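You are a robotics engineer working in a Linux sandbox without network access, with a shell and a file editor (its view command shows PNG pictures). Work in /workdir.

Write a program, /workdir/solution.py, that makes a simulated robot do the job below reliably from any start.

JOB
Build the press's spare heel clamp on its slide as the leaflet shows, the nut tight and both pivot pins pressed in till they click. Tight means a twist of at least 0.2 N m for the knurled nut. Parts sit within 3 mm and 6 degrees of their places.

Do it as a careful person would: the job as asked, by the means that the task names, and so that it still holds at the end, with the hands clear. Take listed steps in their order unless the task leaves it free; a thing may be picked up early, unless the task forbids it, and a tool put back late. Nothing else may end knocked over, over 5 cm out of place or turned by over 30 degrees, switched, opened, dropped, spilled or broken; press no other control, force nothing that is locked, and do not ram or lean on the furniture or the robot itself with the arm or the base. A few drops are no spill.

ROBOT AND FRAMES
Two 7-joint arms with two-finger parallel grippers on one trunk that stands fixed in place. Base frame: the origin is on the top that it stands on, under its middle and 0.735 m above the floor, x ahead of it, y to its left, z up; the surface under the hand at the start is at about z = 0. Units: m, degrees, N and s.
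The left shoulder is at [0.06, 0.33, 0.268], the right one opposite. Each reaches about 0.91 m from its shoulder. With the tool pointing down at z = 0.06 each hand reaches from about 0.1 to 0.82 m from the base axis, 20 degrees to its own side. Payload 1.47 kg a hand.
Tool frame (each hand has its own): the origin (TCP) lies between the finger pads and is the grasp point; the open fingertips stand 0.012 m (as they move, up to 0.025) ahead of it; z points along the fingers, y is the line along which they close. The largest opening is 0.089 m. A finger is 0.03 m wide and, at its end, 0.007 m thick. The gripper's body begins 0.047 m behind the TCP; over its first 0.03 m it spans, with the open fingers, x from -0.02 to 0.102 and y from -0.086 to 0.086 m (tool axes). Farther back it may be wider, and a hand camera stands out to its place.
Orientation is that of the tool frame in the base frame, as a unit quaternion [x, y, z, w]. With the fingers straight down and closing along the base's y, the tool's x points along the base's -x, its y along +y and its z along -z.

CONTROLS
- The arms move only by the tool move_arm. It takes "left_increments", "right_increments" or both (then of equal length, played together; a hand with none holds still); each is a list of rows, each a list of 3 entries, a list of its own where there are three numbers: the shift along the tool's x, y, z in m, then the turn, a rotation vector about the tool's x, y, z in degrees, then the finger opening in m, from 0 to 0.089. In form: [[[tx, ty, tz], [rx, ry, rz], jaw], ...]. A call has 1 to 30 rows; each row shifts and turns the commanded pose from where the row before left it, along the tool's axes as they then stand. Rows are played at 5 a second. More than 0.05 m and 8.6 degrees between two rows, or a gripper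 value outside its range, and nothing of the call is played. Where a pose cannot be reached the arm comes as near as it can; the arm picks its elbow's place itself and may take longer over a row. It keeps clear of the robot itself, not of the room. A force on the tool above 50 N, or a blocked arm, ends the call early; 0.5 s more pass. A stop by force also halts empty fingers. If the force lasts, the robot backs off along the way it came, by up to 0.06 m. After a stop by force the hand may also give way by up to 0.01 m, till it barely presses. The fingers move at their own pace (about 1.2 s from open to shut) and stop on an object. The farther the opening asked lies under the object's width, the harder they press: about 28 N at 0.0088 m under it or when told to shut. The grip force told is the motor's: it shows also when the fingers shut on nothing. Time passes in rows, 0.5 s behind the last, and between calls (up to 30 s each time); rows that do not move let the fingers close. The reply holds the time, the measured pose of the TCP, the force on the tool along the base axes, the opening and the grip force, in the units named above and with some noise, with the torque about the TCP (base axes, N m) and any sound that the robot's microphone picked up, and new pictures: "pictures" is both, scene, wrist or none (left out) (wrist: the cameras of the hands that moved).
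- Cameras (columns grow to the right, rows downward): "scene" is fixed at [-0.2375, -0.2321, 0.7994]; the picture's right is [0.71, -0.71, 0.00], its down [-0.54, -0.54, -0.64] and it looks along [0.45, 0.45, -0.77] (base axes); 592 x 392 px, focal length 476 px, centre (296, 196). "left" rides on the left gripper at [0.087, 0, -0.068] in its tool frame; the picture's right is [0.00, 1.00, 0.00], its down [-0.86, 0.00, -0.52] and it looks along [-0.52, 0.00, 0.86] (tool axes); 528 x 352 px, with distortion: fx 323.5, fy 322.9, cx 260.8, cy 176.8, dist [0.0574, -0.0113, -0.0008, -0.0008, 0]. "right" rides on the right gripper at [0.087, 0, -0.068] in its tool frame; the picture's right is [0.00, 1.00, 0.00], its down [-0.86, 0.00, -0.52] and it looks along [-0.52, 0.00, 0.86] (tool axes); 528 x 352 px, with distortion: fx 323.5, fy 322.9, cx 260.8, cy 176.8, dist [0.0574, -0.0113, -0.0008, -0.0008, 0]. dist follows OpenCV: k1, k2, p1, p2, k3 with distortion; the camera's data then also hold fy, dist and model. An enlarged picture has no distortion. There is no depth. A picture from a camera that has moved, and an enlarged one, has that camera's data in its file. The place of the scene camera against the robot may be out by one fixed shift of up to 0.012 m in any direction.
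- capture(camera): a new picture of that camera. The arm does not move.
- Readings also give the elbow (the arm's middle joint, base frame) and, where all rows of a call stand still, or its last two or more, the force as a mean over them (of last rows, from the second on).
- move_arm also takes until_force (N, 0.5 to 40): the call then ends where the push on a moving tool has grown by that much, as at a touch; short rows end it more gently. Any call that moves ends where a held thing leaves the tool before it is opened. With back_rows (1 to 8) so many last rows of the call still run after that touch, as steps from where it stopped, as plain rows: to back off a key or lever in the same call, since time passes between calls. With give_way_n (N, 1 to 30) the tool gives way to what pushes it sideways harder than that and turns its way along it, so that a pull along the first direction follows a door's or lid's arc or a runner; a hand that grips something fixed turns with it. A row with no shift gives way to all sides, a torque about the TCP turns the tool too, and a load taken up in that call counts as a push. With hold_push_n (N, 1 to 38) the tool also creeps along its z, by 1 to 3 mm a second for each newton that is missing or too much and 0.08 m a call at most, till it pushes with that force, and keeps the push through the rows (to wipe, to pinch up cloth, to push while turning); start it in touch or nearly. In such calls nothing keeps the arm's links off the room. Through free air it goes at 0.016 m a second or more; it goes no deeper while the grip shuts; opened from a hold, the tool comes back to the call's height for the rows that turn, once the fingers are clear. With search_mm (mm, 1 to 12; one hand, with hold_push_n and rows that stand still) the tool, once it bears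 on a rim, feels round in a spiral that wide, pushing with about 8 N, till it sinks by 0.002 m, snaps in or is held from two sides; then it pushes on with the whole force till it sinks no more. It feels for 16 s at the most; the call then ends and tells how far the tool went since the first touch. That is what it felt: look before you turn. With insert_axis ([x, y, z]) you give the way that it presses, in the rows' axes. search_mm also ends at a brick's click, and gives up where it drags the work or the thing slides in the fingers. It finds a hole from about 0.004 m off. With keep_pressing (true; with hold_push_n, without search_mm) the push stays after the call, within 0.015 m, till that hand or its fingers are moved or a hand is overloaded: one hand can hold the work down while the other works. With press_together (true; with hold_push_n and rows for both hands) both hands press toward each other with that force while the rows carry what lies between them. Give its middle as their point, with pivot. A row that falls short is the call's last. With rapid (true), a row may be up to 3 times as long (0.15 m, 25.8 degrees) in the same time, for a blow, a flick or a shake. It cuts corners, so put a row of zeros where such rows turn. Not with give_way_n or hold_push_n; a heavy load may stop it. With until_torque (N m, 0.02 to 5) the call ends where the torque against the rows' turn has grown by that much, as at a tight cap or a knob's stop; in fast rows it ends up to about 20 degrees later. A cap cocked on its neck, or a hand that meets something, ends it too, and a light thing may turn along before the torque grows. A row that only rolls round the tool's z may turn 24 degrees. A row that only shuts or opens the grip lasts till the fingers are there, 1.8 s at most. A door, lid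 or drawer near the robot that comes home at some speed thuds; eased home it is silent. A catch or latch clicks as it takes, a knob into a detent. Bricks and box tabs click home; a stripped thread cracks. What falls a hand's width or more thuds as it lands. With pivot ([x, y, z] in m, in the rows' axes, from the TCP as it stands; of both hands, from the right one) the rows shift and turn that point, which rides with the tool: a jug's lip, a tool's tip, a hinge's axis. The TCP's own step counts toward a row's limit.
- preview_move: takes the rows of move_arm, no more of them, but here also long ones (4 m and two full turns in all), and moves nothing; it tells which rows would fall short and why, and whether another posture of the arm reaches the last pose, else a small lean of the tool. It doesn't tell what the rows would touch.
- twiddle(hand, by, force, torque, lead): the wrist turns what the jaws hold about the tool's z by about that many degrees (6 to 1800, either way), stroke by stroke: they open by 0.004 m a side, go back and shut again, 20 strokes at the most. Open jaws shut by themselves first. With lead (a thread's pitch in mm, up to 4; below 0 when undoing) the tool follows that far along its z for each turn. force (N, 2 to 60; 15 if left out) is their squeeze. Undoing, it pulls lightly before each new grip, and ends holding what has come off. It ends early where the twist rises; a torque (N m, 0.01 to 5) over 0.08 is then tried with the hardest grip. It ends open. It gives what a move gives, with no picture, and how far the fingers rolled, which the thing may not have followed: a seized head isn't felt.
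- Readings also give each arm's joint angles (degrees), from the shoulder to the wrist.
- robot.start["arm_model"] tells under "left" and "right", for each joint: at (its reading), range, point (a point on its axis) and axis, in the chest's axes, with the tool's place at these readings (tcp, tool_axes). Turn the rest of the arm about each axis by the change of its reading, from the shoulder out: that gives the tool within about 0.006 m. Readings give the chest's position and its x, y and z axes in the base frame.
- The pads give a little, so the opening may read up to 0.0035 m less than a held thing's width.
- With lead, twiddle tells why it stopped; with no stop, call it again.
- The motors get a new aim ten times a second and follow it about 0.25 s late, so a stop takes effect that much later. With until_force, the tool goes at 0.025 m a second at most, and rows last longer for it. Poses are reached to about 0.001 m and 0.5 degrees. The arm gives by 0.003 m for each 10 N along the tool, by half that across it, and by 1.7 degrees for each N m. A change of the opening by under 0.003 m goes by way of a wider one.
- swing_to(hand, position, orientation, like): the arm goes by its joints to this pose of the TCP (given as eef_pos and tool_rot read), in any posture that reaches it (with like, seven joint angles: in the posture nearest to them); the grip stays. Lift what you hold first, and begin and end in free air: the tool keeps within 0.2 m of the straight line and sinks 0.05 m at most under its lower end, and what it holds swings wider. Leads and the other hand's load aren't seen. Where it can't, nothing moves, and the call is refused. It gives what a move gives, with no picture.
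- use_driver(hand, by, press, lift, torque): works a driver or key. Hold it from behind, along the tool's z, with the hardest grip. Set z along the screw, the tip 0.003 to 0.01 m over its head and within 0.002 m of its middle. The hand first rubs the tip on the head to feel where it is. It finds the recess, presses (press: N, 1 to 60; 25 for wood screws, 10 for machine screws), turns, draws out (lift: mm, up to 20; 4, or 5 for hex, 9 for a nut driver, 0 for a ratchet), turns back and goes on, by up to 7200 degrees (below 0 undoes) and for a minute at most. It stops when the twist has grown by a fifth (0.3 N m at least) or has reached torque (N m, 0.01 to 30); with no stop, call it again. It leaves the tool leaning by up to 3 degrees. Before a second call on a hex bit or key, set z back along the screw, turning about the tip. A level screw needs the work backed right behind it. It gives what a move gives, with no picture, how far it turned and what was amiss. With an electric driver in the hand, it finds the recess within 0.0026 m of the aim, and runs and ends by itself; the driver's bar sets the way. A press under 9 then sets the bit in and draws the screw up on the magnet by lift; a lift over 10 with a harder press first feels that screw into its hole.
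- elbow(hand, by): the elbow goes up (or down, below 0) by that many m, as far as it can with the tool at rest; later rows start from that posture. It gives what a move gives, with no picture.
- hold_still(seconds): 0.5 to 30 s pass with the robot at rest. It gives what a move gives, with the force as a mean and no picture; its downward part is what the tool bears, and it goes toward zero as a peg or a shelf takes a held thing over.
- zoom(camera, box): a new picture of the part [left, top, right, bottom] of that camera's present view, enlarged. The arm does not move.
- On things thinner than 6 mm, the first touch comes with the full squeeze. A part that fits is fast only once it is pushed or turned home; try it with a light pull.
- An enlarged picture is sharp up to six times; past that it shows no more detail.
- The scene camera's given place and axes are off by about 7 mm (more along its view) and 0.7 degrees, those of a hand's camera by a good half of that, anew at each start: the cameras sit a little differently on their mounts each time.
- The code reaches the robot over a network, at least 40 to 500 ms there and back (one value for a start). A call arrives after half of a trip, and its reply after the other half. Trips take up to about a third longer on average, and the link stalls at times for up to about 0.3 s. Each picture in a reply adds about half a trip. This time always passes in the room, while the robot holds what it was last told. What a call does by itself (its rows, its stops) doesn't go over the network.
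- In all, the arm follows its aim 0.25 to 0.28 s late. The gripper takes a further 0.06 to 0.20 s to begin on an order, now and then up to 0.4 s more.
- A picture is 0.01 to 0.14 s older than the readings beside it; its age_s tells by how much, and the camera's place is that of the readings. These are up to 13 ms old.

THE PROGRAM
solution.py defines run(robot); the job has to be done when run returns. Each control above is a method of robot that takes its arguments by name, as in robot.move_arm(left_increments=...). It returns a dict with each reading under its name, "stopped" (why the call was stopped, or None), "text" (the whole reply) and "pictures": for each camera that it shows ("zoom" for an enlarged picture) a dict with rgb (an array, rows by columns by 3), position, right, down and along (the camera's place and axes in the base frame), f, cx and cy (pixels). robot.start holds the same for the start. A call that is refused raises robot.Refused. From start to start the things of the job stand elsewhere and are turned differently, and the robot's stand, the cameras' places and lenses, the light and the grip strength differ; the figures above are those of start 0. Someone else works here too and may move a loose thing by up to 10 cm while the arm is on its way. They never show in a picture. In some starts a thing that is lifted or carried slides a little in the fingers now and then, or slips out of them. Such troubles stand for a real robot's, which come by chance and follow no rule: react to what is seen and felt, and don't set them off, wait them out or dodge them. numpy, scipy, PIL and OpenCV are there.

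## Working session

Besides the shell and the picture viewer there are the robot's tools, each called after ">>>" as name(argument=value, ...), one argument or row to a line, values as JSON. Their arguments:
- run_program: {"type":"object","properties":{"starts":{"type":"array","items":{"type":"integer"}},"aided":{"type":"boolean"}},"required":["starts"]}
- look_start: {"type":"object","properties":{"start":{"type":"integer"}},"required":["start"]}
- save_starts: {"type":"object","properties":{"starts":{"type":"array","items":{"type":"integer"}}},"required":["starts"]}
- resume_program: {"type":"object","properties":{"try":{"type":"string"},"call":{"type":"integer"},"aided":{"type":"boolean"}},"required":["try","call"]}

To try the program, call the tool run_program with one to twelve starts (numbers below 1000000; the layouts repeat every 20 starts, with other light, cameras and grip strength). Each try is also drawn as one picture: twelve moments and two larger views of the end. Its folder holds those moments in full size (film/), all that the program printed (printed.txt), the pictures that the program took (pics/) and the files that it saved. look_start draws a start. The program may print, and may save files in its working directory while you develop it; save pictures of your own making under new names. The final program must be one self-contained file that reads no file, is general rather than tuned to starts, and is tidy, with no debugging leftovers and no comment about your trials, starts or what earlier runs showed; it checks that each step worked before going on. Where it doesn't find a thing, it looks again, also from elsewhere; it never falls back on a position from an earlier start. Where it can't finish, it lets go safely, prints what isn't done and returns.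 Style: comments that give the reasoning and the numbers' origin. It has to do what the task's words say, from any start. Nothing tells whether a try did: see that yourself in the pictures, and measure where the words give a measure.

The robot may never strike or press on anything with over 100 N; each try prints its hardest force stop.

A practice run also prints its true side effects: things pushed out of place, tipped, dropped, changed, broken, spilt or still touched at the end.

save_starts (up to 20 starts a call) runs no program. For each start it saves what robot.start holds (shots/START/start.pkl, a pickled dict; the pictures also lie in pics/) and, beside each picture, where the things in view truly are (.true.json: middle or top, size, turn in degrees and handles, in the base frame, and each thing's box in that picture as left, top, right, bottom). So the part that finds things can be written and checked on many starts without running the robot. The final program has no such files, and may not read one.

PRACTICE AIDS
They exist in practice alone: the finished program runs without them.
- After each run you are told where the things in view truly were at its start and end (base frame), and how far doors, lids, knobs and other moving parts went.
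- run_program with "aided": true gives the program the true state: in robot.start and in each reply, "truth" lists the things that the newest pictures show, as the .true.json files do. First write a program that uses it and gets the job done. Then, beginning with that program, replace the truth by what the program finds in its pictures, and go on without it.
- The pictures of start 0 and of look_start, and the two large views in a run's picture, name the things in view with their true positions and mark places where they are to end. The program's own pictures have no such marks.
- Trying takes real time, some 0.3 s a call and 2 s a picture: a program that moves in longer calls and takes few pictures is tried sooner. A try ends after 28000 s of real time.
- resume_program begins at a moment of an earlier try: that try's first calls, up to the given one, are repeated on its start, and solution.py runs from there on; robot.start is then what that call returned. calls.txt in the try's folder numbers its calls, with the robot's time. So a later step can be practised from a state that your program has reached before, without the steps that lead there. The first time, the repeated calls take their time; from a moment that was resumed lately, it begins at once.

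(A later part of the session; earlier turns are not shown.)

```bash
cd /workdir && cat src/c_models.py src/d_vision.py
```

```text
# All sizes below were measured on the parts with the hand cameras.

def make_slide():
    """Origin: on the bench, on the axis of the boss; x points to the threaded stud."""
    slide = Solid(4).prism(rounded(-62, 128, -98, 98, 10), 0, 18)
    slide.body(0, 0, [(10, 18), (10, 26)]).bore(0, 0, 5.1, 2, 26)
    slide.body(71, 0, [(3.85, 18), (3.85, 42), (3, 44)], faint=[1])
    for side in (-1, 1):
        slide.bore(20, side * 68, 4.25, 2, 18)
        slide.body(-14, side * 66, [(4, 18), (4, 25.5), (1.9, 28.7)], faint=[1])
        slide.prism([(56, side * 18.6), (88, side * 18.6), (88, side * 22.6), (56, side * 22.6)], 18, 25)
        for x in (-52.2, 117.8):
            slide.body(x, side * 88, [(3.8, 18), (3.8, 20.7)], faint=[0])
    return slide


def make_band():
    """Origin: under the hole in the tab; the open end points to -x."""
    wall = np.vstack([[(-113, -41)], arc(-61, 0, 41, -90, 90, 37), [(-113, 41), (-113, 34.1)],
                      arc(-61, 0, 31.1, 90, -90, 37), [(-113, -34.1)]])
    return Solid(2).prism(wall, 0, 36).prism(rounded(-27, 16.8, -15.8, 15.8, 4), 0, 10).bore(0, 0, 4.8, -1, 10)


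def make_arm(side):
    """Origin: under the pivot hole. The green arm (side -1) mirrors the red one."""
    outline = np.array([(-62, -25.7), (-60, -2), (-46, 10), (0, 15), (16, 11), (94, 3), (99, -2), (99, -10),
                        (94, -15), (16, -13), (-38, -14), (-44, -25.7)]) * (1, side)
    arm = Solid(2).prism(outline, 0, 12).bore(0, 0, 4.5, -1, 12).bore(-34, -2 * side, 4.65, -1, 12)
    return arm.body(88, -6 * side, [(4, 12), (4, 23.5), (1.7, 26.7)], faint=[1])


def make_leaflet_grid():
    """The lines between the leaflet's pictures, on its sloping face."""
    def on_face(y, up):
        return -97 + 0.443 * up, y, 0.895 * up

    grid = Solid(6)
    for up in (5, 98, 183):
        grid.printed(on_face(-203, up), on_face(203, up))
    for y, up in ((-203, 5), (-101, 98), (0, 5), (101, 98), (203, 5)):
        grid.printed(on_face(y, up), on_face(y, 183))
    return grid


SLIDE = make_slide()
BAND = make_band()
RING = Solid(1.5).body(0, 0, [(17.95, 0), (17.95, 12)]).bore(0, 0, 10.5, -1, 12)
NUT = Solid(1.2).body(0, 0, [(9, 0), (9, 4), (13.6, 6), (13.6, 16.3), (12.25, 18)], faint=[0, 1]).bore(0, 0, 4.4, -1, 18)
TIE_BAR = Solid(2).prism(rounded(-74, 74, -10, 10, 9.99), 0, 10).bore(62, 0, 4.9, -1, 10).bore(-62, 0, 4.9, -1, 10)
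# A pin's origin lies under its collar.
LAST_PIN = Solid(1.2).body(0, 0, [(3, -24), (4.8, -21), (4.8, -0.01), (14, 0), (14, 10.5), (12.8, 12), (5, 12.01),
                                  (5, 40.2), (2.5, 44)], faint=[1, 2, 7])
PIVOT_PIN = Solid(1).body(0, 0, [(2.2, -24), (4, -21), (4, -0.01), (9, 0), (9, 2), (7.4, 2.01), (7.4, 12.7),
                                 (9, 12.71), (9, 15.2), (8.5, 16)], faint=[1, 2, 5, 6, 8])
PIN_BLOCK = Solid(3).prism(rounded(-75, 75, -22, 22, 4), 0, 28)
BLOCK_TOP = 28

# What the hands must keep off. The leaflet is a wedge on its side: x runs from its front to its back.
LEAFLET = Solid(50).prism([(-97, 0), (97, 0), (48, 265), (34, 265)], -210, 210)
LEAFLET_UPRIGHT = pose(turn=(90, 0, 0))
LEAFLET_GRID = make_leaflet_grid()
TRUNK = Solid(50).prism(rounded(-115, 68, -28, 28, 5), 70, 115).body(0, 0, [(48, 0), (48, 75), (21, 76), (21, 400)])
# To the touch, an arm's base reaches further ahead than it looks; the second body covers that with a margin of 5.
ARM_BASE = Solid(50).body(0, 0, [(65, 0), (65, 12), (48, 13), (48, 200)])
ARM_BASE.body(18.5, 0, [(67, 0), (67, 88), (55, 89), (55, 200)])
SHOULDER = {"left": np.array([60, 330, 268.0]), "right": np.array([60, -330, 268.0])}


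def fingertip(width):
    """How far the fingertips stand ahead of the TCP: they swing on links as the jaws move."""
    return np.interp(width, [0, 20, 36, 60, 75, 89], [24.4, 25.2, 24.6, 21.3, 17.6, 12.5])


def hand_boxes(width):
    """The gripper as boxes (x0, x1, y0, y1, z0, z1) in the tool frame, the fingers first."""
    tip, half = fingertip(width), width / 2
    finger = [(-15, 15, half, half + 7.3, tip - 42, tip),             # pad plate
              (-7.5, 7.5, half + 7, half + 13.5, tip - 42, tip - 11),  # bar on its back
              (-14, 14, half + 3, half + 18, -47, tip - 40)]           # knuckle
    link = [(-7, 7, half + 18, half + 32, -60, tip - 48), (-7, 7, half + 32, min(half + 55, 86), -75, tip - 57)]
    pairs = [b for x0, x1, y0, y1, z0, z1 in finger + link for b in ((x0, x1, y0, y1, z0, z1), (x0, x1, -y1, -y0, z0, z1))]
    return pairs + [(-30, 30, -54, 54, -90, -45), (-50, 50, -54, 54, -190, -90), (60, 110, -16, 16, -110, -62)]
# ---------------------------------------------------------------- seeing

# Hue range (degrees), saturation range and brightness range (bench = 1) once the bench is balanced to BENCH_TINT.
BENCH_TINT = np.array([1.0, 0.93, 0.79], np.float32)
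COLOURS = {
    "red": [((-25, 11), (0.36, 1), (0.12, 9))],
    "orange": [((10, 33), (0.62, 1), (0.12, 9))],
    "brass": [((29, 75), (0.48, 1), (0.2, 9)),
              ((35, 90), (0.25, 1), (1.15, 9)), ((0, 360), (0, 1), (1.33, 9))],  # where it glints
    "wood": [((20, 44), (0.36, 0.8), (0.25, 9))],
    "green": [((85, 175), (0.25, 1), (0.08, 9))],
    "slate": [((170, 280), (0.04, 0.6), (0.12, 0.95))],
    "black": [((0, 360), (0, 1), (0, 0.48))],
    "steel": [((0, 360), (0, 0.12), (0.3, 9))],
}


class View:
    """One undistorted picture with its camera; for a hand camera also the tool's pose and the fingers' mask."""

    def __init__(self, picture, mount_error=None, tool=None, width=None):
        self.rgb = np.ascontiguousarray(picture["rgb"])
        self.size = np.array(self.rgb.shape[1::-1])
        self.f, self.centre = picture["f"], np.array([picture["cx"], picture["cy"]])
        self.stated = pose(1000 * np.array(picture["position"]))
        self.stated[:3, :3] = Rotation.from_matrix(np.c_[picture["right"], picture["down"], picture["along"]]).as_matrix()
        self.calibrated = mount_error is not None
        self.camera = self.stated @ mount_error if self.calibrated else self.stated
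        self.tool = tool
        self.tones = 16 * np.sqrt(self.rgb.astype(np.float32) + 4)  # the root lifts edges between dark faces
        self.fingers = np.zeros(self.rgb.shape[:2], np.uint8)
        for x0, x1, y0, y1, z0, z1 in [] if tool is None else hand_boxes(width)[:6]:
            corners = list(itertools.product((x0 - 1, x1 + 1), (y0 - 0.7, y1 + 0.7), (z0, z1 + 1)))
            cv2.fillConvexPoly(self.fingers, cv2.convexHull(self.project(carry(tool, corners)).astype(np.int32)), 1)
        self._hsv = None

    @property
    def eye(self):
        return self.camera[:3, 3]

    def project(self, points, camera=None):
        camera = self.camera if camera is None else camera
        local = (np.asarray(points, float) - camera[:3, 3]) @ camera[:3, :3]
        return local[..., :2] / np.maximum(local[..., 2:], 1) * self.f + self.centre

    def on_level(self, pixel, z):
        """Where the pixel's ray meets the height z (far off if it does not point down)."""
        ray = self.camera[:3, :3] @ np.r_[(np.asarray(pixel) - self.centre) / self.f, 1]
        return self.eye + ray * (z - self.eye[2]) / min(ray[2], -0.01)

    def scale(self, point):
        """Pixels per mm at a point."""
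        return self.f / max((point - self.eye) @ self.camera[:3, 2], 1)

    def shows(self, pixels):
        cell = np.clip(pixels, 0, self.size - 1).astype(int)
        return ((pixels > 2) & (pixels < self.size - 2)).all(-1) & (self.fingers[cell[..., 1], cell[..., 0]] == 0)

    def mask(self, colour):
        if self._hsv is None:
            smooth = cv2.GaussianBlur(self.rgb, (0, 0), 0.8).astype(np.float32)
            raw = cv2.cvtColor(smooth, cv2.COLOR_RGB2HSV)
            bench = (raw[..., 0] > 15) & (raw[..., 0] < 90) & (raw[..., 1] > 0.08) & (raw[..., 1] < 0.42) & (raw[..., 2] > 60)
            tint = np.median(smooth[bench], axis=0) if bench.mean() > 0.05 else 160 * BENCH_TINT
            self._hsv = cv2.cvtColor(smooth * (BENCH_TINT / tint), cv2.COLOR_RGB2HSV)
        h, s, v = cv2.split(self._hsv)
        return (self.fingers == 0) & np.any([((h - h0) % 360 <= h1 - h0) & (s >= s0) & (s <= s1) & (v >= v0) & (v <= v1)
                                             for (h0, h1), (s0, s1), (v0, v1) in COLOURS[colour]], axis=0)

    def nearest_edges(self, pixels, normals, reach):
        """Offset along each normal to the likeliest edge within reach (pixels), and that edge's contrast."""
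        steps = np.arange(-np.ceil(reach) - 2, np.ceil(reach) + 2.1, 0.5)
        line = pixels[:, None] + normals[:, None] * steps[:, None] - 0.5
        aside = 1.2 * normals[:, None, ::-1] * (1, -1)
        profile = sum(cv2.remap(self.tones, (line + k * aside).astype(np.float32), None, cv2.INTER_LINEAR,
                                borderMode=cv2.BORDER_REPLICATE) for k in (-1, 0, 1)) / 3
        contrast, steps = norm(profile[:, 4:] - profile[:, :-4]), steps[3:-3]
        before, here, after = contrast[:, :-2], contrast[:, 1:-1], contrast[:, 2:]
        peaks = here * ((here > before) & (here >= after) & (here > EDGE_CONTRAST))
        best = np.arange(len(pixels)), (np.sqrt(peaks) * np.exp(-(steps / reach) ** 2)).argmax(1)
        bend = np.minimum(before[best] - 2 * here[best] + after[best], -1e-6)
        return steps[best[1]] + np.clip(0.25 * (before[best] - after[best]) / bend, -0.5, 0.5), peaks[best]


EDGE_CONTRAST = 8  # about three times the cameras' grain on the scale of View.tones
# How far a fit may stray from its first guess: shifts along, then turns about the axes of the frame it works in.
ON_BENCH = (50, 50, 0.05, 0.05, 0.05, 30)
ON_BENCH_ROUGHLY = (50, 50, 1.5, 0.3, 0.3, 30)  # takes up the error of a camera that is not calibrated
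ANY_WAY = (20, 20, 20, 20, 20, 20)
IN_JAWS = (3, 0.5, 3, 0.5, 5, 3)


def match_edges(solid, T, view, reach, others=()):
    """The solid's edge points in sight, their pixels and normals, and the picture's edges next to them."""
    points, tangents = solid.edges(carry(inv(T), view.eye))
    world = carry(T, points)
    keep = view.shows(view.project(world))
    for other, place in others:
        keep[keep] = ~other.hides(carry(inv(place), world[keep]), carry(inv(place), view.eye))
    if keep.sum() < 8:
        return None
    points, pixels = points[keep], view.project(world[keep])
    normals = unit(view.project(carry(T, points + 0.1 * tangents[keep])) - pixels)[:, ::-1] * (1, -1)
    scale = view.scale(world[keep].mean(0))
    offsets, contrast = view.nearest_edges(pixels, normals, max(2, reach * scale))
    return SimpleNamespace(points=points, pixels=pixels, normals=normals, offsets=offsets, contrast=contrast,
                           scale=scale, view=view, share=keep.mean())


def support(solid, T, view, others=(), pixels=0.8):
    """The share of the solid's visible edges that the picture bears out."""
    found = match_edges(solid, T, view, 0.6, others)
    if found is None:
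        return 0.0
    close = (found.contrast > 0) & (np.abs(found.offsets) < max(pixels, 0.35 * found.scale))
    return close.mean() * min(1, found.share / 0.3)


def fit(solid, T, views, reaches, freedom=ON_BENCH, axes=None, others=(), mount=False, anchor=None):
    """Moves the pose T till the solid's edges lie on those of the pictures (robust Gauss-Newton).

    The steps are taken in the frame `axes`, and `freedom` counts from `anchor`. With `mount`, the camera's place on
    the hand is fitted as well and the views are updated."""
    anchor = T if anchor is None else anchor
    axes = pose(carry(anchor, solid.points.mean(0))) if axes is None else axes
    first, cameras = inv(axes) @ anchor, [view.camera for view in views]
    stiffness = 1 / np.array(tuple(freedom) + (MOUNT_FREEDOM if mount else ())) ** 2
    start = inv(axes) @ T @ inv(first)
    state = np.r_[start[:3, 3], turn_of(start), np.zeros(len(stiffness) - 6)]

    def placed(x):
        return axes @ pose(x[:3], x[3:6]) @ first

    def camera_of(x, k):
        return cameras[k] @ pose(x[6:9], x[9:]) if mount else cameras[k]

    for reach in reaches:
        rows, misses, weights = [], [], []
        for k, view in enumerate(views):
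            found = match_edges(solid, placed(state), view, reach, others)
            if found is None:
                continue
            moved = [view.project(carry(placed(x), found.points), camera_of(x, k)) for x in state + 0.01 * np.eye(len(state))]
            rows.append(((np.array(moved) - found.pixels) * found.normals).sum(2).T / (0.01 * found.scale))
            misses.append(found.offsets / found.scale)
            weights.append(np.minimum(found.contrast / 40, 1))
        if not rows:
            break
        rows, misses, weights = np.vstack(rows), np.concatenate(misses), np.concatenate(weights)
        step = np.zeros(len(state))
        for spread in reach * np.linspace(1, 0.3, 5):
            # Neighbouring samples err alike, so each counts as no better than about half the reach.
            w = weights / (1 + ((misses - rows @ step) / spread) ** 2) ** 2 / (0.5 * reach) ** 2
            step = np.linalg.solve(rows.T @ (rows * w[:, None]) + np.diag(stiffness), rows.T @ (w * misses) - stiffness * state)
        state += step
        for k, view in enumerate(views):
            view.camera = camera_of(state, k)
    return placed(state)


MOUNT_FREEDOM = (4, 4, 4, 0.5, 0.5, 0.5)  # the stated error of a hand camera


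def best_first(scored):
    return sorted(scored, key=lambda entry: -entry[0])


def cheapest_first(priced):
    return sorted(priced, key=lambda entry: entry[0])


def refine(solid, T, view, freedom=ON_BENCH, axes=None, others=(), nudges=(1.3,)):
    """The best (support, pose) of several fits begun round T: a single fit may catch on a neighbouring edge."""
    up, side = view.camera[:3, 1], view.camera[:3, 0]
    if freedom[2] < 1:
        up = unit(up * (1, 1, 0))
    rough = fit(solid, T, [view], (3, 2, 1.5, 1), freedom, axes, others)
    starts = [T, rough] + [pose(sign * nudge * way) @ rough for nudge in nudges for sign in (-1, 1) for way in (up, side)]
    fits = [fit(solid, start, [view], (0.9, 0.6, 0.45), freedom, axes, others, anchor=T) for start in starts]
    return best_first((support(solid, T, view, others), T) for T in fits)[0]


def silhouette(pieces, T, view, shrink):
    """The pieces drawn at the pose T in a picture shrunk by that factor, and the drawing's corner in it."""
    pixels = view.project(carry(T, np.vstack([corners for corners, _ in pieces]))) * shrink
    corner = np.floor(pixels.min(0)).astype(int) - 4
    drawing = np.zeros(np.minimum(np.ceil(pixels.max(0)).astype(int) + 4 - corner, 600)[::-1], np.uint8)
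    ends = np.cumsum([len(corners) for corners, _ in pieces])
    for polygon, (_, convex) in zip(np.split(((pixels - corner - 0.5) * 8).astype(np.int32), ends), pieces):
        cv2.fillPoly(drawing, [cv2.convexHull(polygon) if convex else polygon], 1, shift=3)
    return drawing.astype(np.float32), corner


def find(solid, colour, lies, view, near=None, within=np.inf, others=()):
    """Places where the picture shows the solid, best first, as (score, pose).

    `lies` are its possible attitudes on the bench. Their silhouettes are slid over each patch of the solid's
    colour; the best matches are then fitted to the edges, and the score joins colour and edges."""
    middle = (solid.points.min(0) + solid.points.max(0)) / 2
    length = np.ptp(solid.points, axis=0).max()
    height = carry(lies[0], middle)[2]
    scale = view.scale(view.on_level(view.size / 2, height) if near is None else np.r_[near[:2], height])
    shrink = min(1, 70 / (length * scale))
    span = length * scale * shrink
    coloured = cv2.resize(view.mask(colour).astype(np.float32), None, fx=shrink, fy=shrink, interpolation=cv2.INTER_AREA)
    hidden = cv2.resize(view.fingers.astype(np.float32), coloured.shape[::-1], interpolation=cv2.INTER_AREA)
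    pad, slack = 700, int(0.4 * span) + 2
    padded = np.pad(coloured + 0.3 * hidden, pad, constant_values=0.3)  # what is out of sight may be either
    density = cv2.GaussianBlur(coloured, (0, 0), max(1, span / 5), borderType=cv2.BORDER_CONSTANT)
    apart = np.ones((2 * int(span / 4) + 3,) * 2, np.uint8)
    rows, columns = np.nonzero((density == cv2.dilate(density, apart)) & (density > 0.08))
    seeds = [view.on_level((np.array([columns[k], rows[k]]) + 0.5) / shrink, height)
             for k in np.argsort(-density[rows, columns])[:100]]
    seeds = [s for s in seeds if norm(s[:2]) < 1100 and (near is None or norm(s[:2] - near[:2]) < within + length / 2)]
    pieces = solid.patches()

    def slid(T):
        drawing, corner = silhouette(pieces, T, view, shrink)
        left, top = np.clip(corner + pad - slack, 0, None)
        window = padded[top:top + drawing.shape[0] + 2 * slack, left:left + drawing.shape[1] + 2 * slack]
        if window.shape != (drawing.shape[0] + 2 * slack, drawing.shape[1] + 2 * slack):
            return 0, T
        rim = cv2.dilate(drawing, np.ones((7, 7))) - drawing
        likeness = cv2.matchTemplate(window, drawing / max(drawing.sum(), 1) - rim / max(rim.sum(), 1), cv2.TM_CCORR)
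        _, best, _, shift = cv2.minMaxLoc(likeness)
        centre = carry(T, middle)
        return best, pose(view.on_level(view.project(centre) + (np.array(shift) - slack) / shrink, centre[2]) - centre) @ T

    guesses = best_first(slid(pose(np.r_[(seed - carry(lie, middle))[:2], 0]) @ lie) for seed in seeds[:16] for lie in lies)
    guesses = best_first(slid(slid(T)[1]) for _, T in guesses[:40])  # from near by, a shift changes the silhouette
    reaches = np.array([5, 4, 3, 2, 1.2, 0.8]) * (1 if length > 100 else 0.6)
    tried, results = [], []
    for likeness, T in guesses:
        if likeness < max(0.3, 0.6 * guesses[0][0]) or len(tried) == 8:
            break
        if all(norm(turn_of(inv(T) @ old)) > 25 or norm(carry(T, middle) - carry(old, middle)) > length / 4 for old in tried):
            tried.append(T)
            T = fit(solid, T, [view], reaches, ON_BENCH if view.calibrated else ON_BENCH_ROUGHLY, others=others)
            results.append((0.75 * support(solid, T, view, others) + 0.25 * likeness, T))
    return best_first(results)


def turned(lie, period=360, step=8):
    """One attitude at every heading."""
    return [flat(yaw=yaw) @ lie for yaw in np.arange(0, period, step)]


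def fit_askew(solid, T, upward, views, others):
    """The best (support, pose) of fits begun at several heights along `upward`, level or leaning."""
    middle = pose(carry(T, np.mean(solid.bounds, axis=0)))
    lean = min(25, 1600 / np.ptp(solid.points, axis=0).max())  # about what a step of 28 under one end gives
    fits = []
    for height, turn in itertools.product((0, 9, 18, 28), ((0, 0, 0), (1, 0, 0), (-1, 0, 0), (0, 1, 0), (0, -1, 0))):
        start = pose(height * upward) @ middle @ pose(turn=lean * np.array(turn)) @ inv(middle) @ T
        fitted = fit(solid, start, views, (6, 5, 4, 3, 2, 1.5, 1, 0.7), ANY_WAY, others=others)
        fits.append((np.mean([support(solid, fitted, view, others) for view in views]), fitted))
        if fits[-1][0] > 0.85:
            break
    return best_first(fits)[0]
```

```bash
cd /workdir && cat src/e_motion.py src/f_parts.py
```

```text
# ---------------------------------------------------------------- moving

class Setback(Exception):
    """A step did not go as planned; it may be tried again."""


class Stuck(Exception):
    """The job cannot go on."""


@functools.lru_cache(maxsize=None)
def hand_points(width, margin):
    """Points over the gripper's undersides and flanks, widened sideways by the margin."""
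    points = []
    for k, (x0, x1, y0, y1, z0, z1) in enumerate(hand_boxes(width)):
        step, grow, sink = (4.5, margin, 0) if k < 4 else (8, margin, 1) if k < 10 else (22, margin + 6, 6)
        x, y = (np.linspace(a - grow, b + grow, int((b - a + 2 * grow) / step) + 2) for a, b in ((x0, x1), (y0, y1)))
        points += itertools.product(x, y, [z1 + sink] if k < 10 else [z1 + sink, (z0 + z1) / 2, z0])
    return np.array(points)


class Bench:
    """What is known to stand where: name -> (solid, pose)."""

    def __init__(self):
        self.things = {"trunk": (TRUNK, flat())}
        for side, shoulder in SHOULDER.items():
            self.things[side + " base"] = (ARM_BASE, flat(*shoulder[:2]))

    def touches(self, points, but=(), berth=0, only=None):
        """Is any point inside a thing? With a berth, the low things count as boxes that much wider all round."""
        for name, (solid, T) in self.things.items():
            if name not in but and name in (only or self.things):
                local, (low, high) = carry(inv(T), points), solid.bounds
                grow = berth if high[2] < 100 else 0
                near = ((local > low - (grow, grow, 0)) & (local < high + (grow, grow, 0))).all(1)
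                if near.any() and (grow or solid.contains(local[near]).any()):
                    return True
        return False

    def around(self, name, T=None):
        """The things near enough to the named one to hide some of it."""
        place = (self.things[name][1] if T is None else T)[:2, 3]
        return [(solid, T) for other, (solid, T) in self.things.items()
                if other not in (name, "wall", "leaflet") and norm(T[:2, 3] - place) < 200]

    def clearance(self, T, width, but=()):
        """Roughly how much room the gripper has at the pose T: 0 if it would touch something."""
        if carry(T, hand_points(width, -1.5))[:, 2].min() < 0.5:
            return 0
        for margin in (9, 5, 3, 1.5):
            if not self.touches(carry(T, hand_points(width, margin)), but):
                return margin
        return 0


class Linkage:
    """One arm's joints, from the robot's arm model: foretells the postures that the arm takes along a path."""

    # Balls round the upper arm (3), the forearm (4), the wrist (2), the gripper (2) and the camera.
    RADII = np.array([75, 75, 85, 70, 60, 60, 65, 55, 55, 65, 75, 35])

    def __init__(self, model, chest):
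        self.zero, self.limits = np.array(model["at"]), np.array(model["range"])
        self.axes, self.points = np.array(model["axis"]), 1000 * np.array(model["point"]) + chest
        self.tool = pose(1000 * np.array(model["tcp"]) + chest)
        self.tool[:3, :3] = Rotation.from_matrix(np.transpose(model["tool_axes"])).as_matrix()

    def forward(self, joints):
        """The tool's pose, and each joint's axis and a point on it."""
        T, axes, points = np.eye(4), [], []
        for axis, point, angle in zip(self.axes, self.points, joints - self.zero):
            axes.append(T[:3, :3] @ axis)
            points.append(carry(T, point))
            turn = pose(turn=axis * angle)
            turn[:3, 3] = point - turn[:3, :3] @ point
            T = T @ turn
        return T @ self.tool, np.array(axes), np.array(points)

    def jacobian(self, joints):
        T, axes, points = self.forward(joints)
        return T, np.vstack([np.cross(axes, T[:3, 3] - points).T / 1000, axes.T])

    def step_to(self, joints, goal):
        """The posture that reaches a nearby goal with the least turning, as the robot picks it; None if none does."""
        for _ in range(10):
            T, jacobian = self.jacobian(joints)
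            miss = np.r_[(goal[:3, 3] - T[:3, 3]) / 1000, np.radians(turn_of(goal @ inv(T)))]
            if norm(miss) < 0.001:
                return joints
            change = np.degrees(np.linalg.pinv(jacobian) @ miss)
            free = ~(((joints <= self.limits[:, 0]) & (change < 0)) | ((joints >= self.limits[:, 1]) & (change > 0)))
            if not free.all():
                change = np.degrees(np.linalg.pinv(jacobian * free) @ miss)
            joints = np.clip(joints + change / max(1, np.abs(change).max() / 20), *self.limits.T)
        return None

    def at_limit(self, joints):
        return bool(((joints < self.limits[:, 0] + 1) | (joints > self.limits[:, 1] - 1)).any() or abs(joints[6]) > 168)

    def raising_elbow(self, joints):
        """The postures through which the elbow gets to its highest while the tool stays."""
        goal, postures = self.forward(joints)[0], [joints]
        for _ in range(60):
            swivel = 5 * np.linalg.svd(self.jacobian(postures[-1])[1])[2][-1]
            tries = [self.step_to(postures[-1] + sign * swivel, goal) for sign in (-1, 1)]
            best = max([postures[-1]] + [q for q in tries if q is not None and not self.at_limit(q)], key=self.elbow_height)
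            if self.elbow_height(best) < self.elbow_height(postures[-1]) + 0.5:
                break
            postures.append(best)
        return postures

    def elbow_height(self, joints):
        return self.forward(joints)[2][3, 2]

    def balls(self, joints):
        T, axes, (shoulder, _, upper, elbow, wrist, _, _) = self.forward(joints)
        toward_elbow = axes[4] * np.sign(axes[4] @ (elbow - wrist))
        return np.vstack([shoulder + np.outer([0.45, 0.8], upper - shoulder), elbow,
                          wrist + np.outer([310, 210, 105, 0], toward_elbow),
                          carry(T, [(0, 0, -260), (0, 0, -190), (0, 0, -120), (0, 0, -45), (90, 0, -80)])])


class Hand:
    """One arm. Rows act on the commanded pose, which the robot does not report, so it is tracked here as `aim`."""

    SCATTER = 0.6  # the joints settle in steps of about 0.15 degrees: the tool stands this far from its aim

    def __init__(self, robot, side):
        self.robot, self.side, self.shoulder = robot, side, SHOULDER[side]
        self.jaw, self.mount_error, self.parked, self.clicks = 89, None, False, 0
        self.held = None  # the pose of the part in the jaws, in the tool's frame
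        self.linkage = Linkage(robot.start["arm_model"][side], 1000 * np.array(robot.start["chest position"]))
        self.lens = robot.start["pictures"][side]
        self.read(robot.start)
        self.reset_aim()

    def read(self, reply):
        self.reply = reply
        self.T = pose(1000 * np.array(reply[self.side + "_eef_pos"]))
        self.T[:3, :3] = Rotation.from_quat(reply[self.side + "_tool_rot"]).as_matrix()
        self.width = 1000 * np.float64(reply[self.side + "_width"])
        self.force = np.array(reply[self.side + "_wrist_force"])
        self.moment = np.array(reply[self.side + "_moment"])
        self.joints = np.array(reply[self.side + "_joint angles"])
        self.clicks += "snap" in reply["text"] or "click" in reply["text"]

    def reset_aim(self):
        self.aim, self.doubt, self.turn_samples = self.T.copy(), self.SCATTER ** 2, 1

    def correct_aim(self, travel):
        """Averages the scattered readings into the aim (a scalar Kalman filter); only valid without load."""
        self.doubt += (0.003 * travel) ** 2 + 0.01
        gain = self.doubt / (self.doubt + self.SCATTER ** 2)
        self.doubt *= 1 - gain
        self.turn_samples = min(self.turn_samples + 1, 5)
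        miss = inv(self.aim) @ self.T
        self.aim = self.aim @ pose(gain * miss[:3, 3], turn_of(miss) / self.turn_samples)

    def rows(self, poses, jaws):
        steps = [inv(a) @ b for a, b in zip([self.aim] + poses, poses)]
        return {self.side + "_increments": [[np.round(step[:3, 3] / 1000, 7).tolist(), np.round(turn_of(step), 5).tolist(),
                                             float(jaw) / 1000] for step, jaw in zip(steps, jaws)]}

    def play(self, poses, jaws=None, **options):
        """Moves through the poses, one a row. Returns whether a stop that was asked for ended the move."""
        jaws = [self.jaw] * len(poses) if jaws is None else jaws
        for k in range(0, len(poses), 30):
            start, end = self.aim, poses[k:k + 30][-1]
            self.read(self.robot.move_arm(**self.rows(poses[k:k + 30], jaws[k:k + 30]), **options))
            self.jaw = jaws[k:k + 30][-1]
            stopped = self.reply["stopped"] or ""
            miss = inv(end) @ self.T
            astray = norm(miss[:3, 3]) > 6 or norm(turn_of(miss)) > 2.5
            if stopped or astray or "hold_push_n" in options:
                self.reset_aim()
            else:
                self.aim = end.copy()
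                if norm(self.force[:2]) < 2.5 and self.force[2] < 2:
                    self.correct_aim(norm(end[:3, 3] - start[:3, 3]))
            if "left the tool" in stopped:
                raise Setback("it slipped out of the fingers")
            if stopped and options:
                return True
            if stopped or (astray and not options):
                raise Setback(f"the {self.side} hand did not get to its goal {stopped}")
        return False

    def line(self, goal, step, **options):
        """Straight to the goal in rows of at most `step`."""
        change = inv(self.aim) @ goal
        count = int(max(norm(change[:3, 3]) / step, norm(turn_of(change)) / 5)) + 1
        return self.play([self.aim @ pose(s * change[:3, 3], s * turn_of(change))
                          for s in np.arange(1, count + 1) / count], **options)

    def rise(self, by, step=10, **options):
        return self.line(flat(z=by) @ self.aim, step, **options)

    def grip(self, width):
        self.play([self.aim], [width])

    def holds_twist(self, by, torque):
        """Turns what lies between the jaws with the hardest grip. Did the twist rise to that torque (N m)?"""
        self.read(self.robot.twiddle(hand=self.side, by=by, force=40, torque=torque, lead=1.25))
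        self.reset_aim()
        return "torque asked" in (self.reply["stopped"] or "")

    def polar(self, T):
        """A pose as azimuth, radius and height about the shoulder, yaw against the azimuth, and lean (2 numbers).

        Joint 7 ends where that yaw is near 180, so paths in these numbers never run into its stop."""
        dx, dy = T[:2, 3] - self.shoulder[:2]
        azimuth, yaw = np.degrees(np.arctan2(dy, dx)), yaw_of(T @ downward())
        lean = turn_of(flat(yaw=-azimuth) @ T @ inv(downward(yaw=yaw - azimuth)))
        return np.r_[azimuth, np.hypot(dx, dy), T[2, 3], wrap(yaw - azimuth), lean[:2]]

    def from_polar(self, q):
        return flat(*self.shoulder[:2], 0, q[0]) @ pose((q[1], 0, q[2]), (q[4], q[5], 0)) @ downward(yaw=q[3])

    def sweep(self, start, goal, step=40.0, turn=8.0):
        """Poses on an arc round the shoulder from start (left out) to goal."""
        a, b = self.polar(start), self.polar(goal)
        d = b - a
        way = norm([np.radians(d[0]) * max(a[1], b[1]), d[1], d[2]])
        leaning = norm(d[4:]) + abs(np.radians(d[0])) * max(norm(a[4:]), norm(b[4:]))
        count = int(max(way / step, (abs(d[0] + d[3]) + leaning) / turn)) + 1
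        return [self.from_polar(a + d * k / count) for k in range(1, count + 1)]

    def strain(self, T):
        """A cost for an awkward pose: the arm folded (limit 135) or stretched (limit 648), joint 7 near its end,
        or the wrist near the other arm's shoulder."""
        flange = carry(T, (0, 0, -247)) - self.shoulder  # joint 6 lies 247 behind the TCP and 76 aside
        outward = unit(flange * (1, 1, 0))
        stretch = norm(flange - 76 * unit(outward - T[:3, 2] * (outward @ T[:3, 2])))
        twist = abs(self.polar(T)[3])
        gap = norm(flange[:2] + (0, 2 * self.shoulder[1]))
        if stretch > 640 or twist > 165 or gap < 200 or T[2, 2] > -0.3:
            return np.inf
        return (max(0, 150 - stretch) / 15 + max(0, stretch - 400) / 150 + max(0, twist - 125) / 12 + twist / 400
                + max(0, 280 - gap) / 20)

    def reaches(self, goals):
        """Asks the robot whether it can go through these poses."""
        poses = []
        for goal in goals:
            poses += self.sweep(poses[-1] if poses else self.aim, goal, 150, 60)
        try:
            return "every row is in reach" in self.robot.preview_move(**self.rows(poses, [self.jaw] * len(poses)))["text"]
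        except self.robot.Refused:
            return False

    def look(self, at=None):
        """A picture from this hand's camera, enlarged round the given points if there are any."""
        size = np.array(self.lens["rgb"].shape[1::-1])
        low, high = np.zeros(2), size
        if at is not None:
            local = carry(inv(self.T @ CAMERA_MOUNT @ (flat() if self.mount_error is None else self.mount_error)), at)
            pixels = local[:, :2] / np.maximum(local[:, 2:], 1) * self.lens["f"] + (self.lens["cx"], self.lens["cy"])
            half = size * np.clip((np.ptp(pixels, axis=0) / size).max(), 0.25, 1) / 2
            centre = np.clip((pixels.min(0) + pixels.max(0)) / 2, half, size - half)
            low, high = centre - half, centre + half
        reply = self.robot.zoom(camera=self.side, box=[int(round(v)) for v in (*low, *high)])
        return View(reply["pictures"]["zoom"], self.mount_error, self.T, self.width)


CAMERA_MOUNT = pose((86.5, 0, -68), (0, -31.13, 0)) @ flat(yaw=90)  # columns: right, down, along in tool axes
# ---------------------------------------------------------------- the leaflet's steps

@dataclasses.dataclass(eq=False)
class Grasp:
    tips: np.ndarray  # the tool's frame, moved to the fingertips, in the part's frame
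    width: float      # between the shut jaws
    cost: float
    short: float = 0  # the fingers keep the part this far above its seat; it slides the rest of the way

    @property
    def tool(self):
        return self.tips @ flat(z=-fingertip(self.width))


@dataclasses.dataclass(eq=False)
class Part:
    name: str
    solid: Solid
    colour: str
    seat: np.ndarray  # its pose on the slide
    symmetry: int     # the turn about its z that leaves it the same; 0 for round parts
    depth: float      # how far above its seat it first meets its stud, boss or hole
    grasps: list
    proud: float = 0  # how far above its seat it rests till it is screwed or pressed down
    wide_berth: tuple = (0, 0, 0)  # sideways offset on the way down, to pass the band's wall

    @property
    def is_pin(self):
        return self.solid in (LAST_PIN, PIVOT_PIN)

    @property
    def upright(self):
        return turned(flat(), self.symmetry) if self.symmetry else [flat()]

    @property
    def lies(self):
        """The ways in which it may come to rest after a fall, each at every heading."""
        on_side = turned(pose((0, 0, self.solid.bounds[1][0]), (0, -90, 0)), step=12)
        return [on_side] if self.is_pin else [self.upright, on_side] if self.solid is NUT else [self.upright]

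    def offset(self, a, b):
        """The least move that takes the part from pose a to one that looks like pose b."""
        return min((b @ flat(yaw=spin) @ inv(a) for spin in range(0, 360, self.symmetry or 1)), key=lambda T: -np.trace(T))

    def is_near(self, a, b, distance, angle):
        move, middle = self.offset(a, b), carry(a, np.mean(self.solid.bounds, axis=0))
        return norm(carry(move, middle) - middle) < distance and norm(turn_of(move)) < angle

    def box(self, T, margin):
        low, high = self.solid.bounds
        return carry(T, list(itertools.product(*zip(low - (margin, margin, 0), high + (margin, margin, 0)))))


def from_above(at, yaw, width, lowest, pitch_cost, cost=0.0):
    """Grasps with the pads' middle line through `at` and the fingers' lowest corner at the height `lowest`.

    They are upright or pitched: a pitched tool gets closer to the arm's own base."""
    grasps = []
    for pitch in (0, -10, 10, -20, 20):
        lean = np.radians(abs(pitch))
        beyond = (at[2] - lowest - 13 * np.sin(lean)) / np.cos(lean)  # 13: half a fingertip, less its rounding
        tips = downward(*at, yaw) @ pose(turn=(0, pitch, 0)) @ flat(z=beyond)
        grasps.append(Grasp(tips, width, cost + pitch_cost * abs(pitch) / 10))
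    return grasps


def from_aslant(x, z, width, short):
    """For a round part on its side: taken 60 off the vertical with the camera on top, it is seated 30 off it."""
    return [Grasp(downward(x, 0, z) @ pose(turn=(0, -30, 0)), width, 10, short)]


def clamp_parts():
    """The parts in the leaflet's order, steps 2 to 8."""
    def arm(name, colour, side):
        # Gripped just behind its centre of mass, square to the mean of the two tapering flanks.
        grasps = [g for yaw in (0, 180) for g in from_above((32, -1.8 * side, 7), yaw - 3.7 * side, 23.7, 2.2, 1.0)]
        return Part(name, make_arm(side), colour, flat(20, 68 * side, 18), 360, 11, grasps, wide_berth=(0, 4 * side, 0))

    def pivot_pin(name, side):
        grasps = from_above((0, 0, 9), 0, 17.8, 1, 2.0) + from_aslant(4.6, -2.8, 17.8, 11)
        return Part(name, PIVOT_PIN, "black", flat(20, 68 * side, 30), 0, 24, grasps, proud=3)

    # The band is held by its wall: round the bend, where the inner pad rests on its two edges, or by a leg.
    band = [g for way, yaw in itertools.product((0, -30, 30, -55, 55), (-90, 90))
            for g in from_above((*arc(-61, 0, 34, way, way, 1)[0], 29), way + yaw, 14, 18, 1.0, abs(way) / 100)]
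    band += [g for side, yaw in itertools.product((-1, 1), (0, 180))
             for g in from_above((-77, 36.4 * side, 29), yaw - 1.6 * side, 9.3, 18, 1.0, 1.0)]
    # The bar is held off its middle where the nut would be in the fingers' way.
    bar = [g for x in (0, -18, 18) for yaw in (0, 180) for g in from_above((x, 0, 6), yaw, 19.8, 2.2, 1.2, abs(x) / 60)]
    nut = from_above((0, 0, 11), 0, 27.3, 4, 1.5) + from_aslant(0, 8, 27.3, 0)
    last_pin = from_above((0, 0, 29), 0, 10, 14.5, 0.6) + from_aslant(0, -1, 27.8, 9)
    return [
        Part("height ring", RING, "brass", flat(0, 0, 18), 0, 8, from_above((0, 0, 7), 0, 35.6, 2.2, 1.0)),
        Part("last pin", LAST_PIN, "steel", flat(0, 0, 30), 0, 20, last_pin),
        Part("heel band", BAND, "orange", flat(71, 0, 18), 360, 26, band),
        Part("knurled nut", NUT, "brass", flat(71, 0, 28), 0, 16, nut, proud=8),
        arm("red arm", "red", 1),
        arm("green arm", "green", -1),
        pivot_pin("red arm's pivot pin", 1),
        pivot_pin("green arm's pivot pin", -1),
        Part("tie bar", TIE_BAR, "brass", flat(108, 0, 30, 90), 180, 15, bar),
    ]
```

```bash
cd /workdir && cat src/g_job.py src/h_finder.py
```

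```text
# ---------------------------------------------------------------- the job

HIGH = 330  # a TCP this high clears the leaflet, the tallest thing on the bench
ALL_ROUND = unit(np.array([d for d in itertools.product((-1.0, 0.0, 1.0), repeat=3) if any(d)]))
# In the slide's frame: the wall, and the back of the bench beside the work, where things may be as tall as the leaflet.
BACK_WALL = Solid(100).prism(rounded(505, 1500, -1500, 1500, 1), 0, 2000).prism(rounded(240, 505, -1500, -330, 1), 0, 265)


class Workplace:
    """Both hands and what they know of the bench: getting about, and finding things."""

    def __init__(self, robot):
        self.robot = robot
        self.hands = [Hand(robot, "left"), Hand(robot, "right")]
        self.bench = Bench()
        self.slide = None

    # -- getting about

    def collides(self, hand, joints, T, load=None, but=()):
        """Would the arm meet the other arm or the room? With T, the gripper and its load are tested too."""
        other = self.hands[hand is self.hands[0]]
        balls, radii = hand.linkage.balls(joints), Linkage.RADII
        if (norm(balls[:, None] - other.linkage.balls(other.joints)) < radii[:, None] + radii + 15).any():
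            return True
        points = (balls[:9, None] + radii[:9, None, None] * ALL_ROUND).reshape(-1, 3)
        if T is not None:
            own = hand_points(round(max(hand.jaw, hand.width)), 5)
            points = np.vstack([points, carry(T, own if load is None else np.vstack([own, load])) - (0, 0, 10)])
        return self.bench.touches(points, but, berth=13)  # half the step between the poses tested along a path

    def follow(self, hand, joints, poses, strict, gripper=True, load=None, but=()):
        """The posture at the end of the poses, or None if the arm would not get there freely.

        At a joint's end the robot swings the elbow in a way that is hard to foretell; `strict` rules that out."""
        strict = strict and not hand.linkage.at_limit(joints)
        leaving = self.collides(hand, joints, None)  # a posture may begin within the safety margins
        for T in poses:
            joints = hand.linkage.step_to(joints, T)
            if joints is None or (strict and hand.linkage.at_limit(joints)):
                return None
            if not self.collides(hand, joints, T if gripper else None, load, but):
                leaving = False
            elif not leaving or T is poses[min(2, len(poses) - 1)]:
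                return None
        return joints

    def route(self, hand, joints, start, goal, strict, load=None, but=()):
        """Corners of a free way up, across and down to the goal, no higher than needed, and the posture there.

        `load` holds a carried part's points in the tool frame."""
        hang = 0 if load is None else max(0, load[:, 2].max() - 25)
        # At 95 the fingertips pass over the other things on the bench, which stand up to 60 tall.
        lowest = 95 + hang if norm(goal[:2, 3] - start[:2, 3]) > 30 else 0
        for height in sorted({max(h, min(start[2, 3], goal[2, 3])) for h in (lowest, 115 + hang, 170 + hang, 250, HIGH + hang)}):
            above_start, above_goal = (flat(z=max(0, height - T[2, 3])) @ T for T in (start, goal))
            corners, posture = [start], joints
            for corner, across in ((above_start, False), (above_goal, True), (goal, False)):
                if posture is not None and not np.allclose(corners[-1], corner):
                    posture = self.follow(hand, posture, hand.sweep(corners[-1], corner, 25, 14), strict, across, load, but)
                    corners.append(corner)
            if posture is not None:
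                return corners[1:] or [goal], posture
        return None, None

    def try_travel(self, hand, goal, strict=True, load=None, but=()):
        corners, _ = self.route(hand, hand.joints, hand.aim, goal, strict, load, but)
        if corners is None or not hand.reaches(corners):
            return False
        hand.parked = False
        step = 40 if load is None else 22  # a carried part is moved gently
        hand.play([T for a, b in zip([hand.aim] + corners, corners) for T in hand.sweep(a, b, step)] + [goal])
        return True

    def travel(self, hand, goal, load=None, but=()):
        if not any(self.try_travel(hand, goal, strict, load, but) for strict in (True, False)):
            _dump(self, side=hand.side, goal=goal, load=load, but=but)  #D
            raise Setback(f"the {hand.side} hand has no free way")

    def raise_elbow(self, hand):
        """The elbow drifts sideways from move to move; this brings it back up."""
        postures = list(itertools.takewhile(lambda q: not self.collides(hand, q, None), hand.linkage.raising_elbow(hand.joints)))
        if len(postures) > 7:
            rise = hand.linkage.elbow_height(postures[-1]) - hand.linkage.elbow_height(postures[0])
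            with contextlib.suppress(self.robot.Refused):
                hand.read(self.robot.elbow(hand=hand.side, by=round(rise / 1000, 4)))
                hand.reset_aim()

    def park(self, hand):
        """Moves the hand up and to its own side, well clear of the other hand's work."""
        work = np.array([carry(self.slide, (x, y, 0))[:2] for x in (-100, 130) for y in (-230, 0, 200, 400)])
        toward, outward = hand.polar(self.slide @ downward())[0], np.sign(hand.shoulder[1])
        twist = np.clip(hand.polar(hand.aim)[3], -100, 100)
        spots = [hand.from_polar([toward + outward * turn, 410, HIGH, twist, 0, 0]) for turn in range(40, 141, 10)]
        spots.sort(key=lambda T: abs(hand.polar(T)[0] - toward) - min(400, norm(work - T[:2, 3]).min()))
        any(self.try_travel(hand, spot, strict) for strict in (True, False) for spot in spots if abs(hand.polar(spot)[0]) < 110)
        hand.parked = True

    def take_turn(self, hand):
        for other in self.hands:
            if other is not hand and not other.parked and self.slide is not None:
                self.park(other)

    def look_at(self, point, distance, hands=None, slant=10, twist=None, aside=0, span=None):
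        """Points a hand camera at the point, about `slant` off the vertical, and returns the hand and its picture.

        With `span`, the picture is enlarged to show just that much all round the point."""
        choices = []
        for hand in hands or self.hands:
            now = hand.polar(hand.aim)
            for yaw, off in itertools.product(range(0, 360, 20), (0, 15, 31)):
                T = downward(yaw=yaw) @ pose(turn=(0, 31 - off, 0))
                T[:3, 3] = point - carry(T @ CAMERA_MOUNT, (aside, 0, distance))
                turn = abs(hand.polar(T)[3] - now[3]) / 200 if twist is None else abs(hand.polar(T)[3] - twist) / 25
                # A wrist high over the shoulder throws the elbow far out behind it.
                cramped = max(0, 300 - norm((carry(T, (0, 0, -247)) - hand.shoulder)[:2])) / 100
                choices.append((hand.strain(T) + abs(off - slant) / 25 + turn + cramped + 0.5 * hand.parked, hand, T))
        choices = [c for c in sorted(choices, key=lambda c: c[0])[:30] if c[0] < np.inf]
        for strict in (True, False):
            for _, hand, T in choices:
                if not self.bench.touches(carry(T, hand_points(89, 9))):
                    self.take_turn(hand)
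                    if self.try_travel(hand, T, strict):
                        return hand, hand.look(span and point + span * ALL_ROUND)
        raise Setback("no camera can get to see that spot")

    # -- finding the fixed things

    def find_slide(self):
        """The scene camera suggests places; a hand camera, kept above the leaflet's height, makes sure."""
        for hand in self.hands:
            hand.rise(max(0, HIGH - hand.T[2, 3]), 40)
        lies = turned(flat())
        scene = View(self.robot.start["pictures"]["scene"])
        spots = [carry(T, (33, 0, 18)) for _, T in find(SLIDE, "slate", lies, scene)]
        spots += [np.array([300.0, y, 18]) for y in (100, -350, 400, -120, -600)]
        seen = []
        for spot in spots:
            if any(norm(spot - old) < 100 for old in seen) or spot[0] < 120:
                continue
            seen.append(spot)
            with contextlib.suppress(Setback):
                for _ in range(2):
                    _, view = self.look_at(spot, 440, slant=0)
                    found = find(SLIDE, "slate", lies, view)
                    if not found:
                        break
                    score, T = found[0]
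                    if score > 0.62:
                        self.set_slide(T)
                        return [view, scene]
                    spot = carry(T, (33, 0, 18))
        raise Setback("the slide was not found")

    def set_slide(self, T):
        self.slide = resting(T, flat())
        self.bench.things.update(slide=(SLIDE, self.slide), wall=(BACK_WALL, self.slide))

    def find_leaflet(self, view):
        """Places the leaflet by its dark pictures of the finished clamp (43 up, 76 ahead, 101 aside) and its lines."""
        dark = cv2.morphologyEx(view.mask("black").astype(np.uint8), cv2.MORPH_CLOSE, np.ones((5, 5)))
        dark = cv2.morphologyEx(dark, cv2.MORPH_OPEN, np.ones((7, 7)))
        red, green, found = view.mask("red"), view.mask("green"), [(0, None)]
        for contour in cv2.findContours(dark, cv2.RETR_EXTERNAL, cv2.CHAIN_APPROX_SIMPLE)[0]:
            inside = cv2.fillConvexPoly(np.zeros_like(dark), cv2.convexHull(contour), 1) > 0
            centre = view.on_level(np.argwhere(inside).mean(0)[::-1], 43)
            if 700 < inside.sum() / view.scale(centre) ** 2 < 8000 and min(red[inside].mean(), green[inside].mean()) > 0.01:
                for aside, yaw in itertools.product((-101, 101), range(-30, 31, 6)):
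                    T = flat(*centre[:2], 0, yaw_of(self.slide) + yaw) @ flat(76, aside)
                    T = fit(LEAFLET_GRID, T, [view], (12, 9, 6, 4, 3, 2), (50, 50, 5, 1, 1, 30))
                    found.append((support(LEAFLET_GRID, T, view, pixels=1.8), T))
        score, T = max(found, key=lambda entry: entry[0])
        print('leaflet', round(score, 2), T is not None and xyy(T))  #D
        if score > 0.6:
            self.bench.things["leaflet"] = (LEAFLET, T @ flat(-10) @ LEAFLET_UPRIGHT)  # 10 nearer, to be safe
        return score > 0.6

    def calibrate(self, hand):
        """Finds how the camera really sits on the hand, and where the slide is, from five views round it.

        The slide lies now left, now right in the picture: that tells the camera's roll from the slide's heading."""
        views = []
        twists = [95, 40, 0, -40, -95][::1 if hand.polar(hand.aim)[3] > 0 else -1]
        for twist, distance, slant, aside in zip(twists, (270, 300, 200, 300, 250), (31, 15, 31, 15, 25), (70, -100, 0, 100, -60)):
            with contextlib.suppress(Setback):
                views.append(self.look_at(carry(self.slide, (30, 0, 18)), distance, [hand], slant, twist, aside)[1])
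        others = self.bench.around("slide")
        T = fit(SLIDE, self.slide, views, (9, 7, 5, 4, 3, 2, 1.5, 1, 0.8, 0.8), others=others, mount=True)
        if len(views) < 3 or np.median([support(SLIDE, T, view, others) for view in views]) < 0.5:
            raise Setback(f"the {hand.side} camera's views of the slide do not agree")
        hand.mount_error = inv(views[0].stated) @ views[0].camera
        self.set_slide(T)
class Finder(Workplace):
    """Keeps track of where the parts are."""

    def __init__(self, robot):
        super().__init__(robot)
        self.parts = clamp_parts()

    def survey(self):
        """Notes the slide, the leaflet behind it and the parts that lie on either side of it."""
        views = self.find_slide()
        further = (self.look_at(carry(self.slide, (150, y, 0)), 440, slant=0)[1] for y in (0, 130, -130))
        if not any(self.find_leaflet(view) for view in itertools.chain(views, further)):
            self.bench.things["leaflet"] = (LEAFLET, self.slide @ flat(260) @ LEAFLET_UPRIGHT)  # the nearest it could be
        views = views[:1] + [self.look_at(carry(self.slide, (10, y, 0)), 420, slant=0)[1] for y in (290, -180)]
        for view, part in itertools.product(views, self.parts):
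            self.sight(part, view)

    def place_of(self, part):
        return self.bench.things.get(part.name, (None, None))[1]

    def is_spoken_for(self, part, T, view):
        """Is what shows at T another round part, or a picture on the leaflet?"""
        taken = [place[:3, 3] for name, (solid, place) in self.bench.things.items() if name != part.name and not solid.prisms]
        return norm(taken - T[:3, 3]).min() < 10 or self.bench.touches(np.linspace(T[:3, 3], view.eye, 60), only=["leaflet"])

    def guesses(self, part, view):
        """Lists of poses that the part may have, the likelier kinds first, each with a pose that gives its footing."""
        known = self.place_of(part)
        near, within = (carry(self.slide, (0, 60, 0)), 450) if known is None else (known[:3, 3], 130)
        if known is not None:
            yield known, [fit(part.solid, known, [view], (7, 5, 4), others=self.bench.around(part.name))]
        if part.is_pin:
            for score, block in find(PIN_BLOCK, "wood", turned(flat(), 180), view, near, within + 60)[:1]:
                if score > 0.75:
                    self.bench.things["pin block"] = (PIN_BLOCK, resting(block, flat()))
                holes = (0,) if part.solid is LAST_PIN else (-52, 52)
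                yield flat(z=BLOCK_TOP), [block @ flat(x, 0, BLOCK_TOP) for x in holes]
        else:
            yield flat(), [T for _, T in find(part.solid, part.colour, part.upright, view, near, within)[:3]]

    def sight(self, part, view):
        """Looks in the picture for the part where it was, or standing as it should, and notes where it is."""
        found = [(0, None)]
        for footing, guesses in self.guesses(part, view):
            for T in guesses:
                score, T = refine(part.solid, T, view, others=self.bench.around(part.name, T))
                if not self.is_spoken_for(part, T, view):
                    found = best_first(found + [(score, resting(T, footing))])
            if found[0][0] > 0.75:
                break
        score, T = found[0]
        if score > 0.3: print('  sight', view.k, part.name, round(score, 2), xyy(T)); _mark(view, part.name, T)  #D
        if score > 0.62:
            self.bench.things[part.name] = (part.solid, T)
        return score > 0.62

    def examine(self, part, guess, eye):
        """Fits the part to two close pictures from different sides: it may lean on something, or lie on top of it.

        It lies somewhere on the line from the guess to the eye that saw it."""
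        middle = carry(guess, np.mean(part.solid.bounds, axis=0))
        upward, span = (eye - middle) / (eye - middle)[2], np.ptp(part.solid.points, axis=0).max() / 2 + 25
        hand, first = self.look_at(middle + 10 * upward, 230, slant=10, span=span)
        if hand.mount_error is None:
            self.calibrate(hand)
            first.camera = first.stated @ hand.mount_error
        twist = hand.polar(first.tool)[3]
        views = [first, self.look_at(middle + 10 * upward, 230, [hand], 31, twist - np.copysign(90, twist), span=span)[1]]
        score, T = fit_askew(part.solid, guess, upward, views, self.bench.around(part.name, guess))
        print('  examine', first.k, part.name, round(score, 2), xyy(guess), xyy(T)); [_mark(v, part.name, T) for v in views]; _dump(self, guess=guess, upward=upward, ks=[v.k for v in views])  #D
        if score > 0.62 and not self.is_spoken_for(part, T, first):
            self.bench.things[part.name] = (part.solid, T)
        return part.name in self.bench.things

    def locate(self, part, near=None):
        """Looks for the part round the given place, then all over the bench, and again from other sides."""
        self.bench.things.pop(part.name, None)
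        spots = [] if near is None else [np.r_[near[:2], 0]]
        spots += [carry(self.slide, (x, y, 0)) for x, y in ((10, -180), (30, 0), (10, 290))]
        for twist in (None, 80, -80):
            examined = []
            for spot in spots:
                with contextlib.suppress(Setback):
                    view = self.look_at(spot, 330, slant=10, twist=twist)[1]
                    if part.is_pin and self.sight(part, view):
                        return
                    found = best_first(entry for lies in part.lies for entry in find(part.solid, part.colour, lies, view))
                    print('  cands', view.k, [(round(float(s), 2), xyy(T)) for s, T in found[:3]]); [_mark(view, part.name, T) for s, T in found[:2]]  #D
                    for T in [T for score, T in found if score > 0.45 and not self.is_spoken_for(part, T, view)][:2]:
                        if not any(part.is_near(T, old, 10, 25) for old in examined):
                            examined.append(T)
                            if self.examine(part, T, view.eye):
                                return
        raise Stuck(f"the {part.name} was not found")
```

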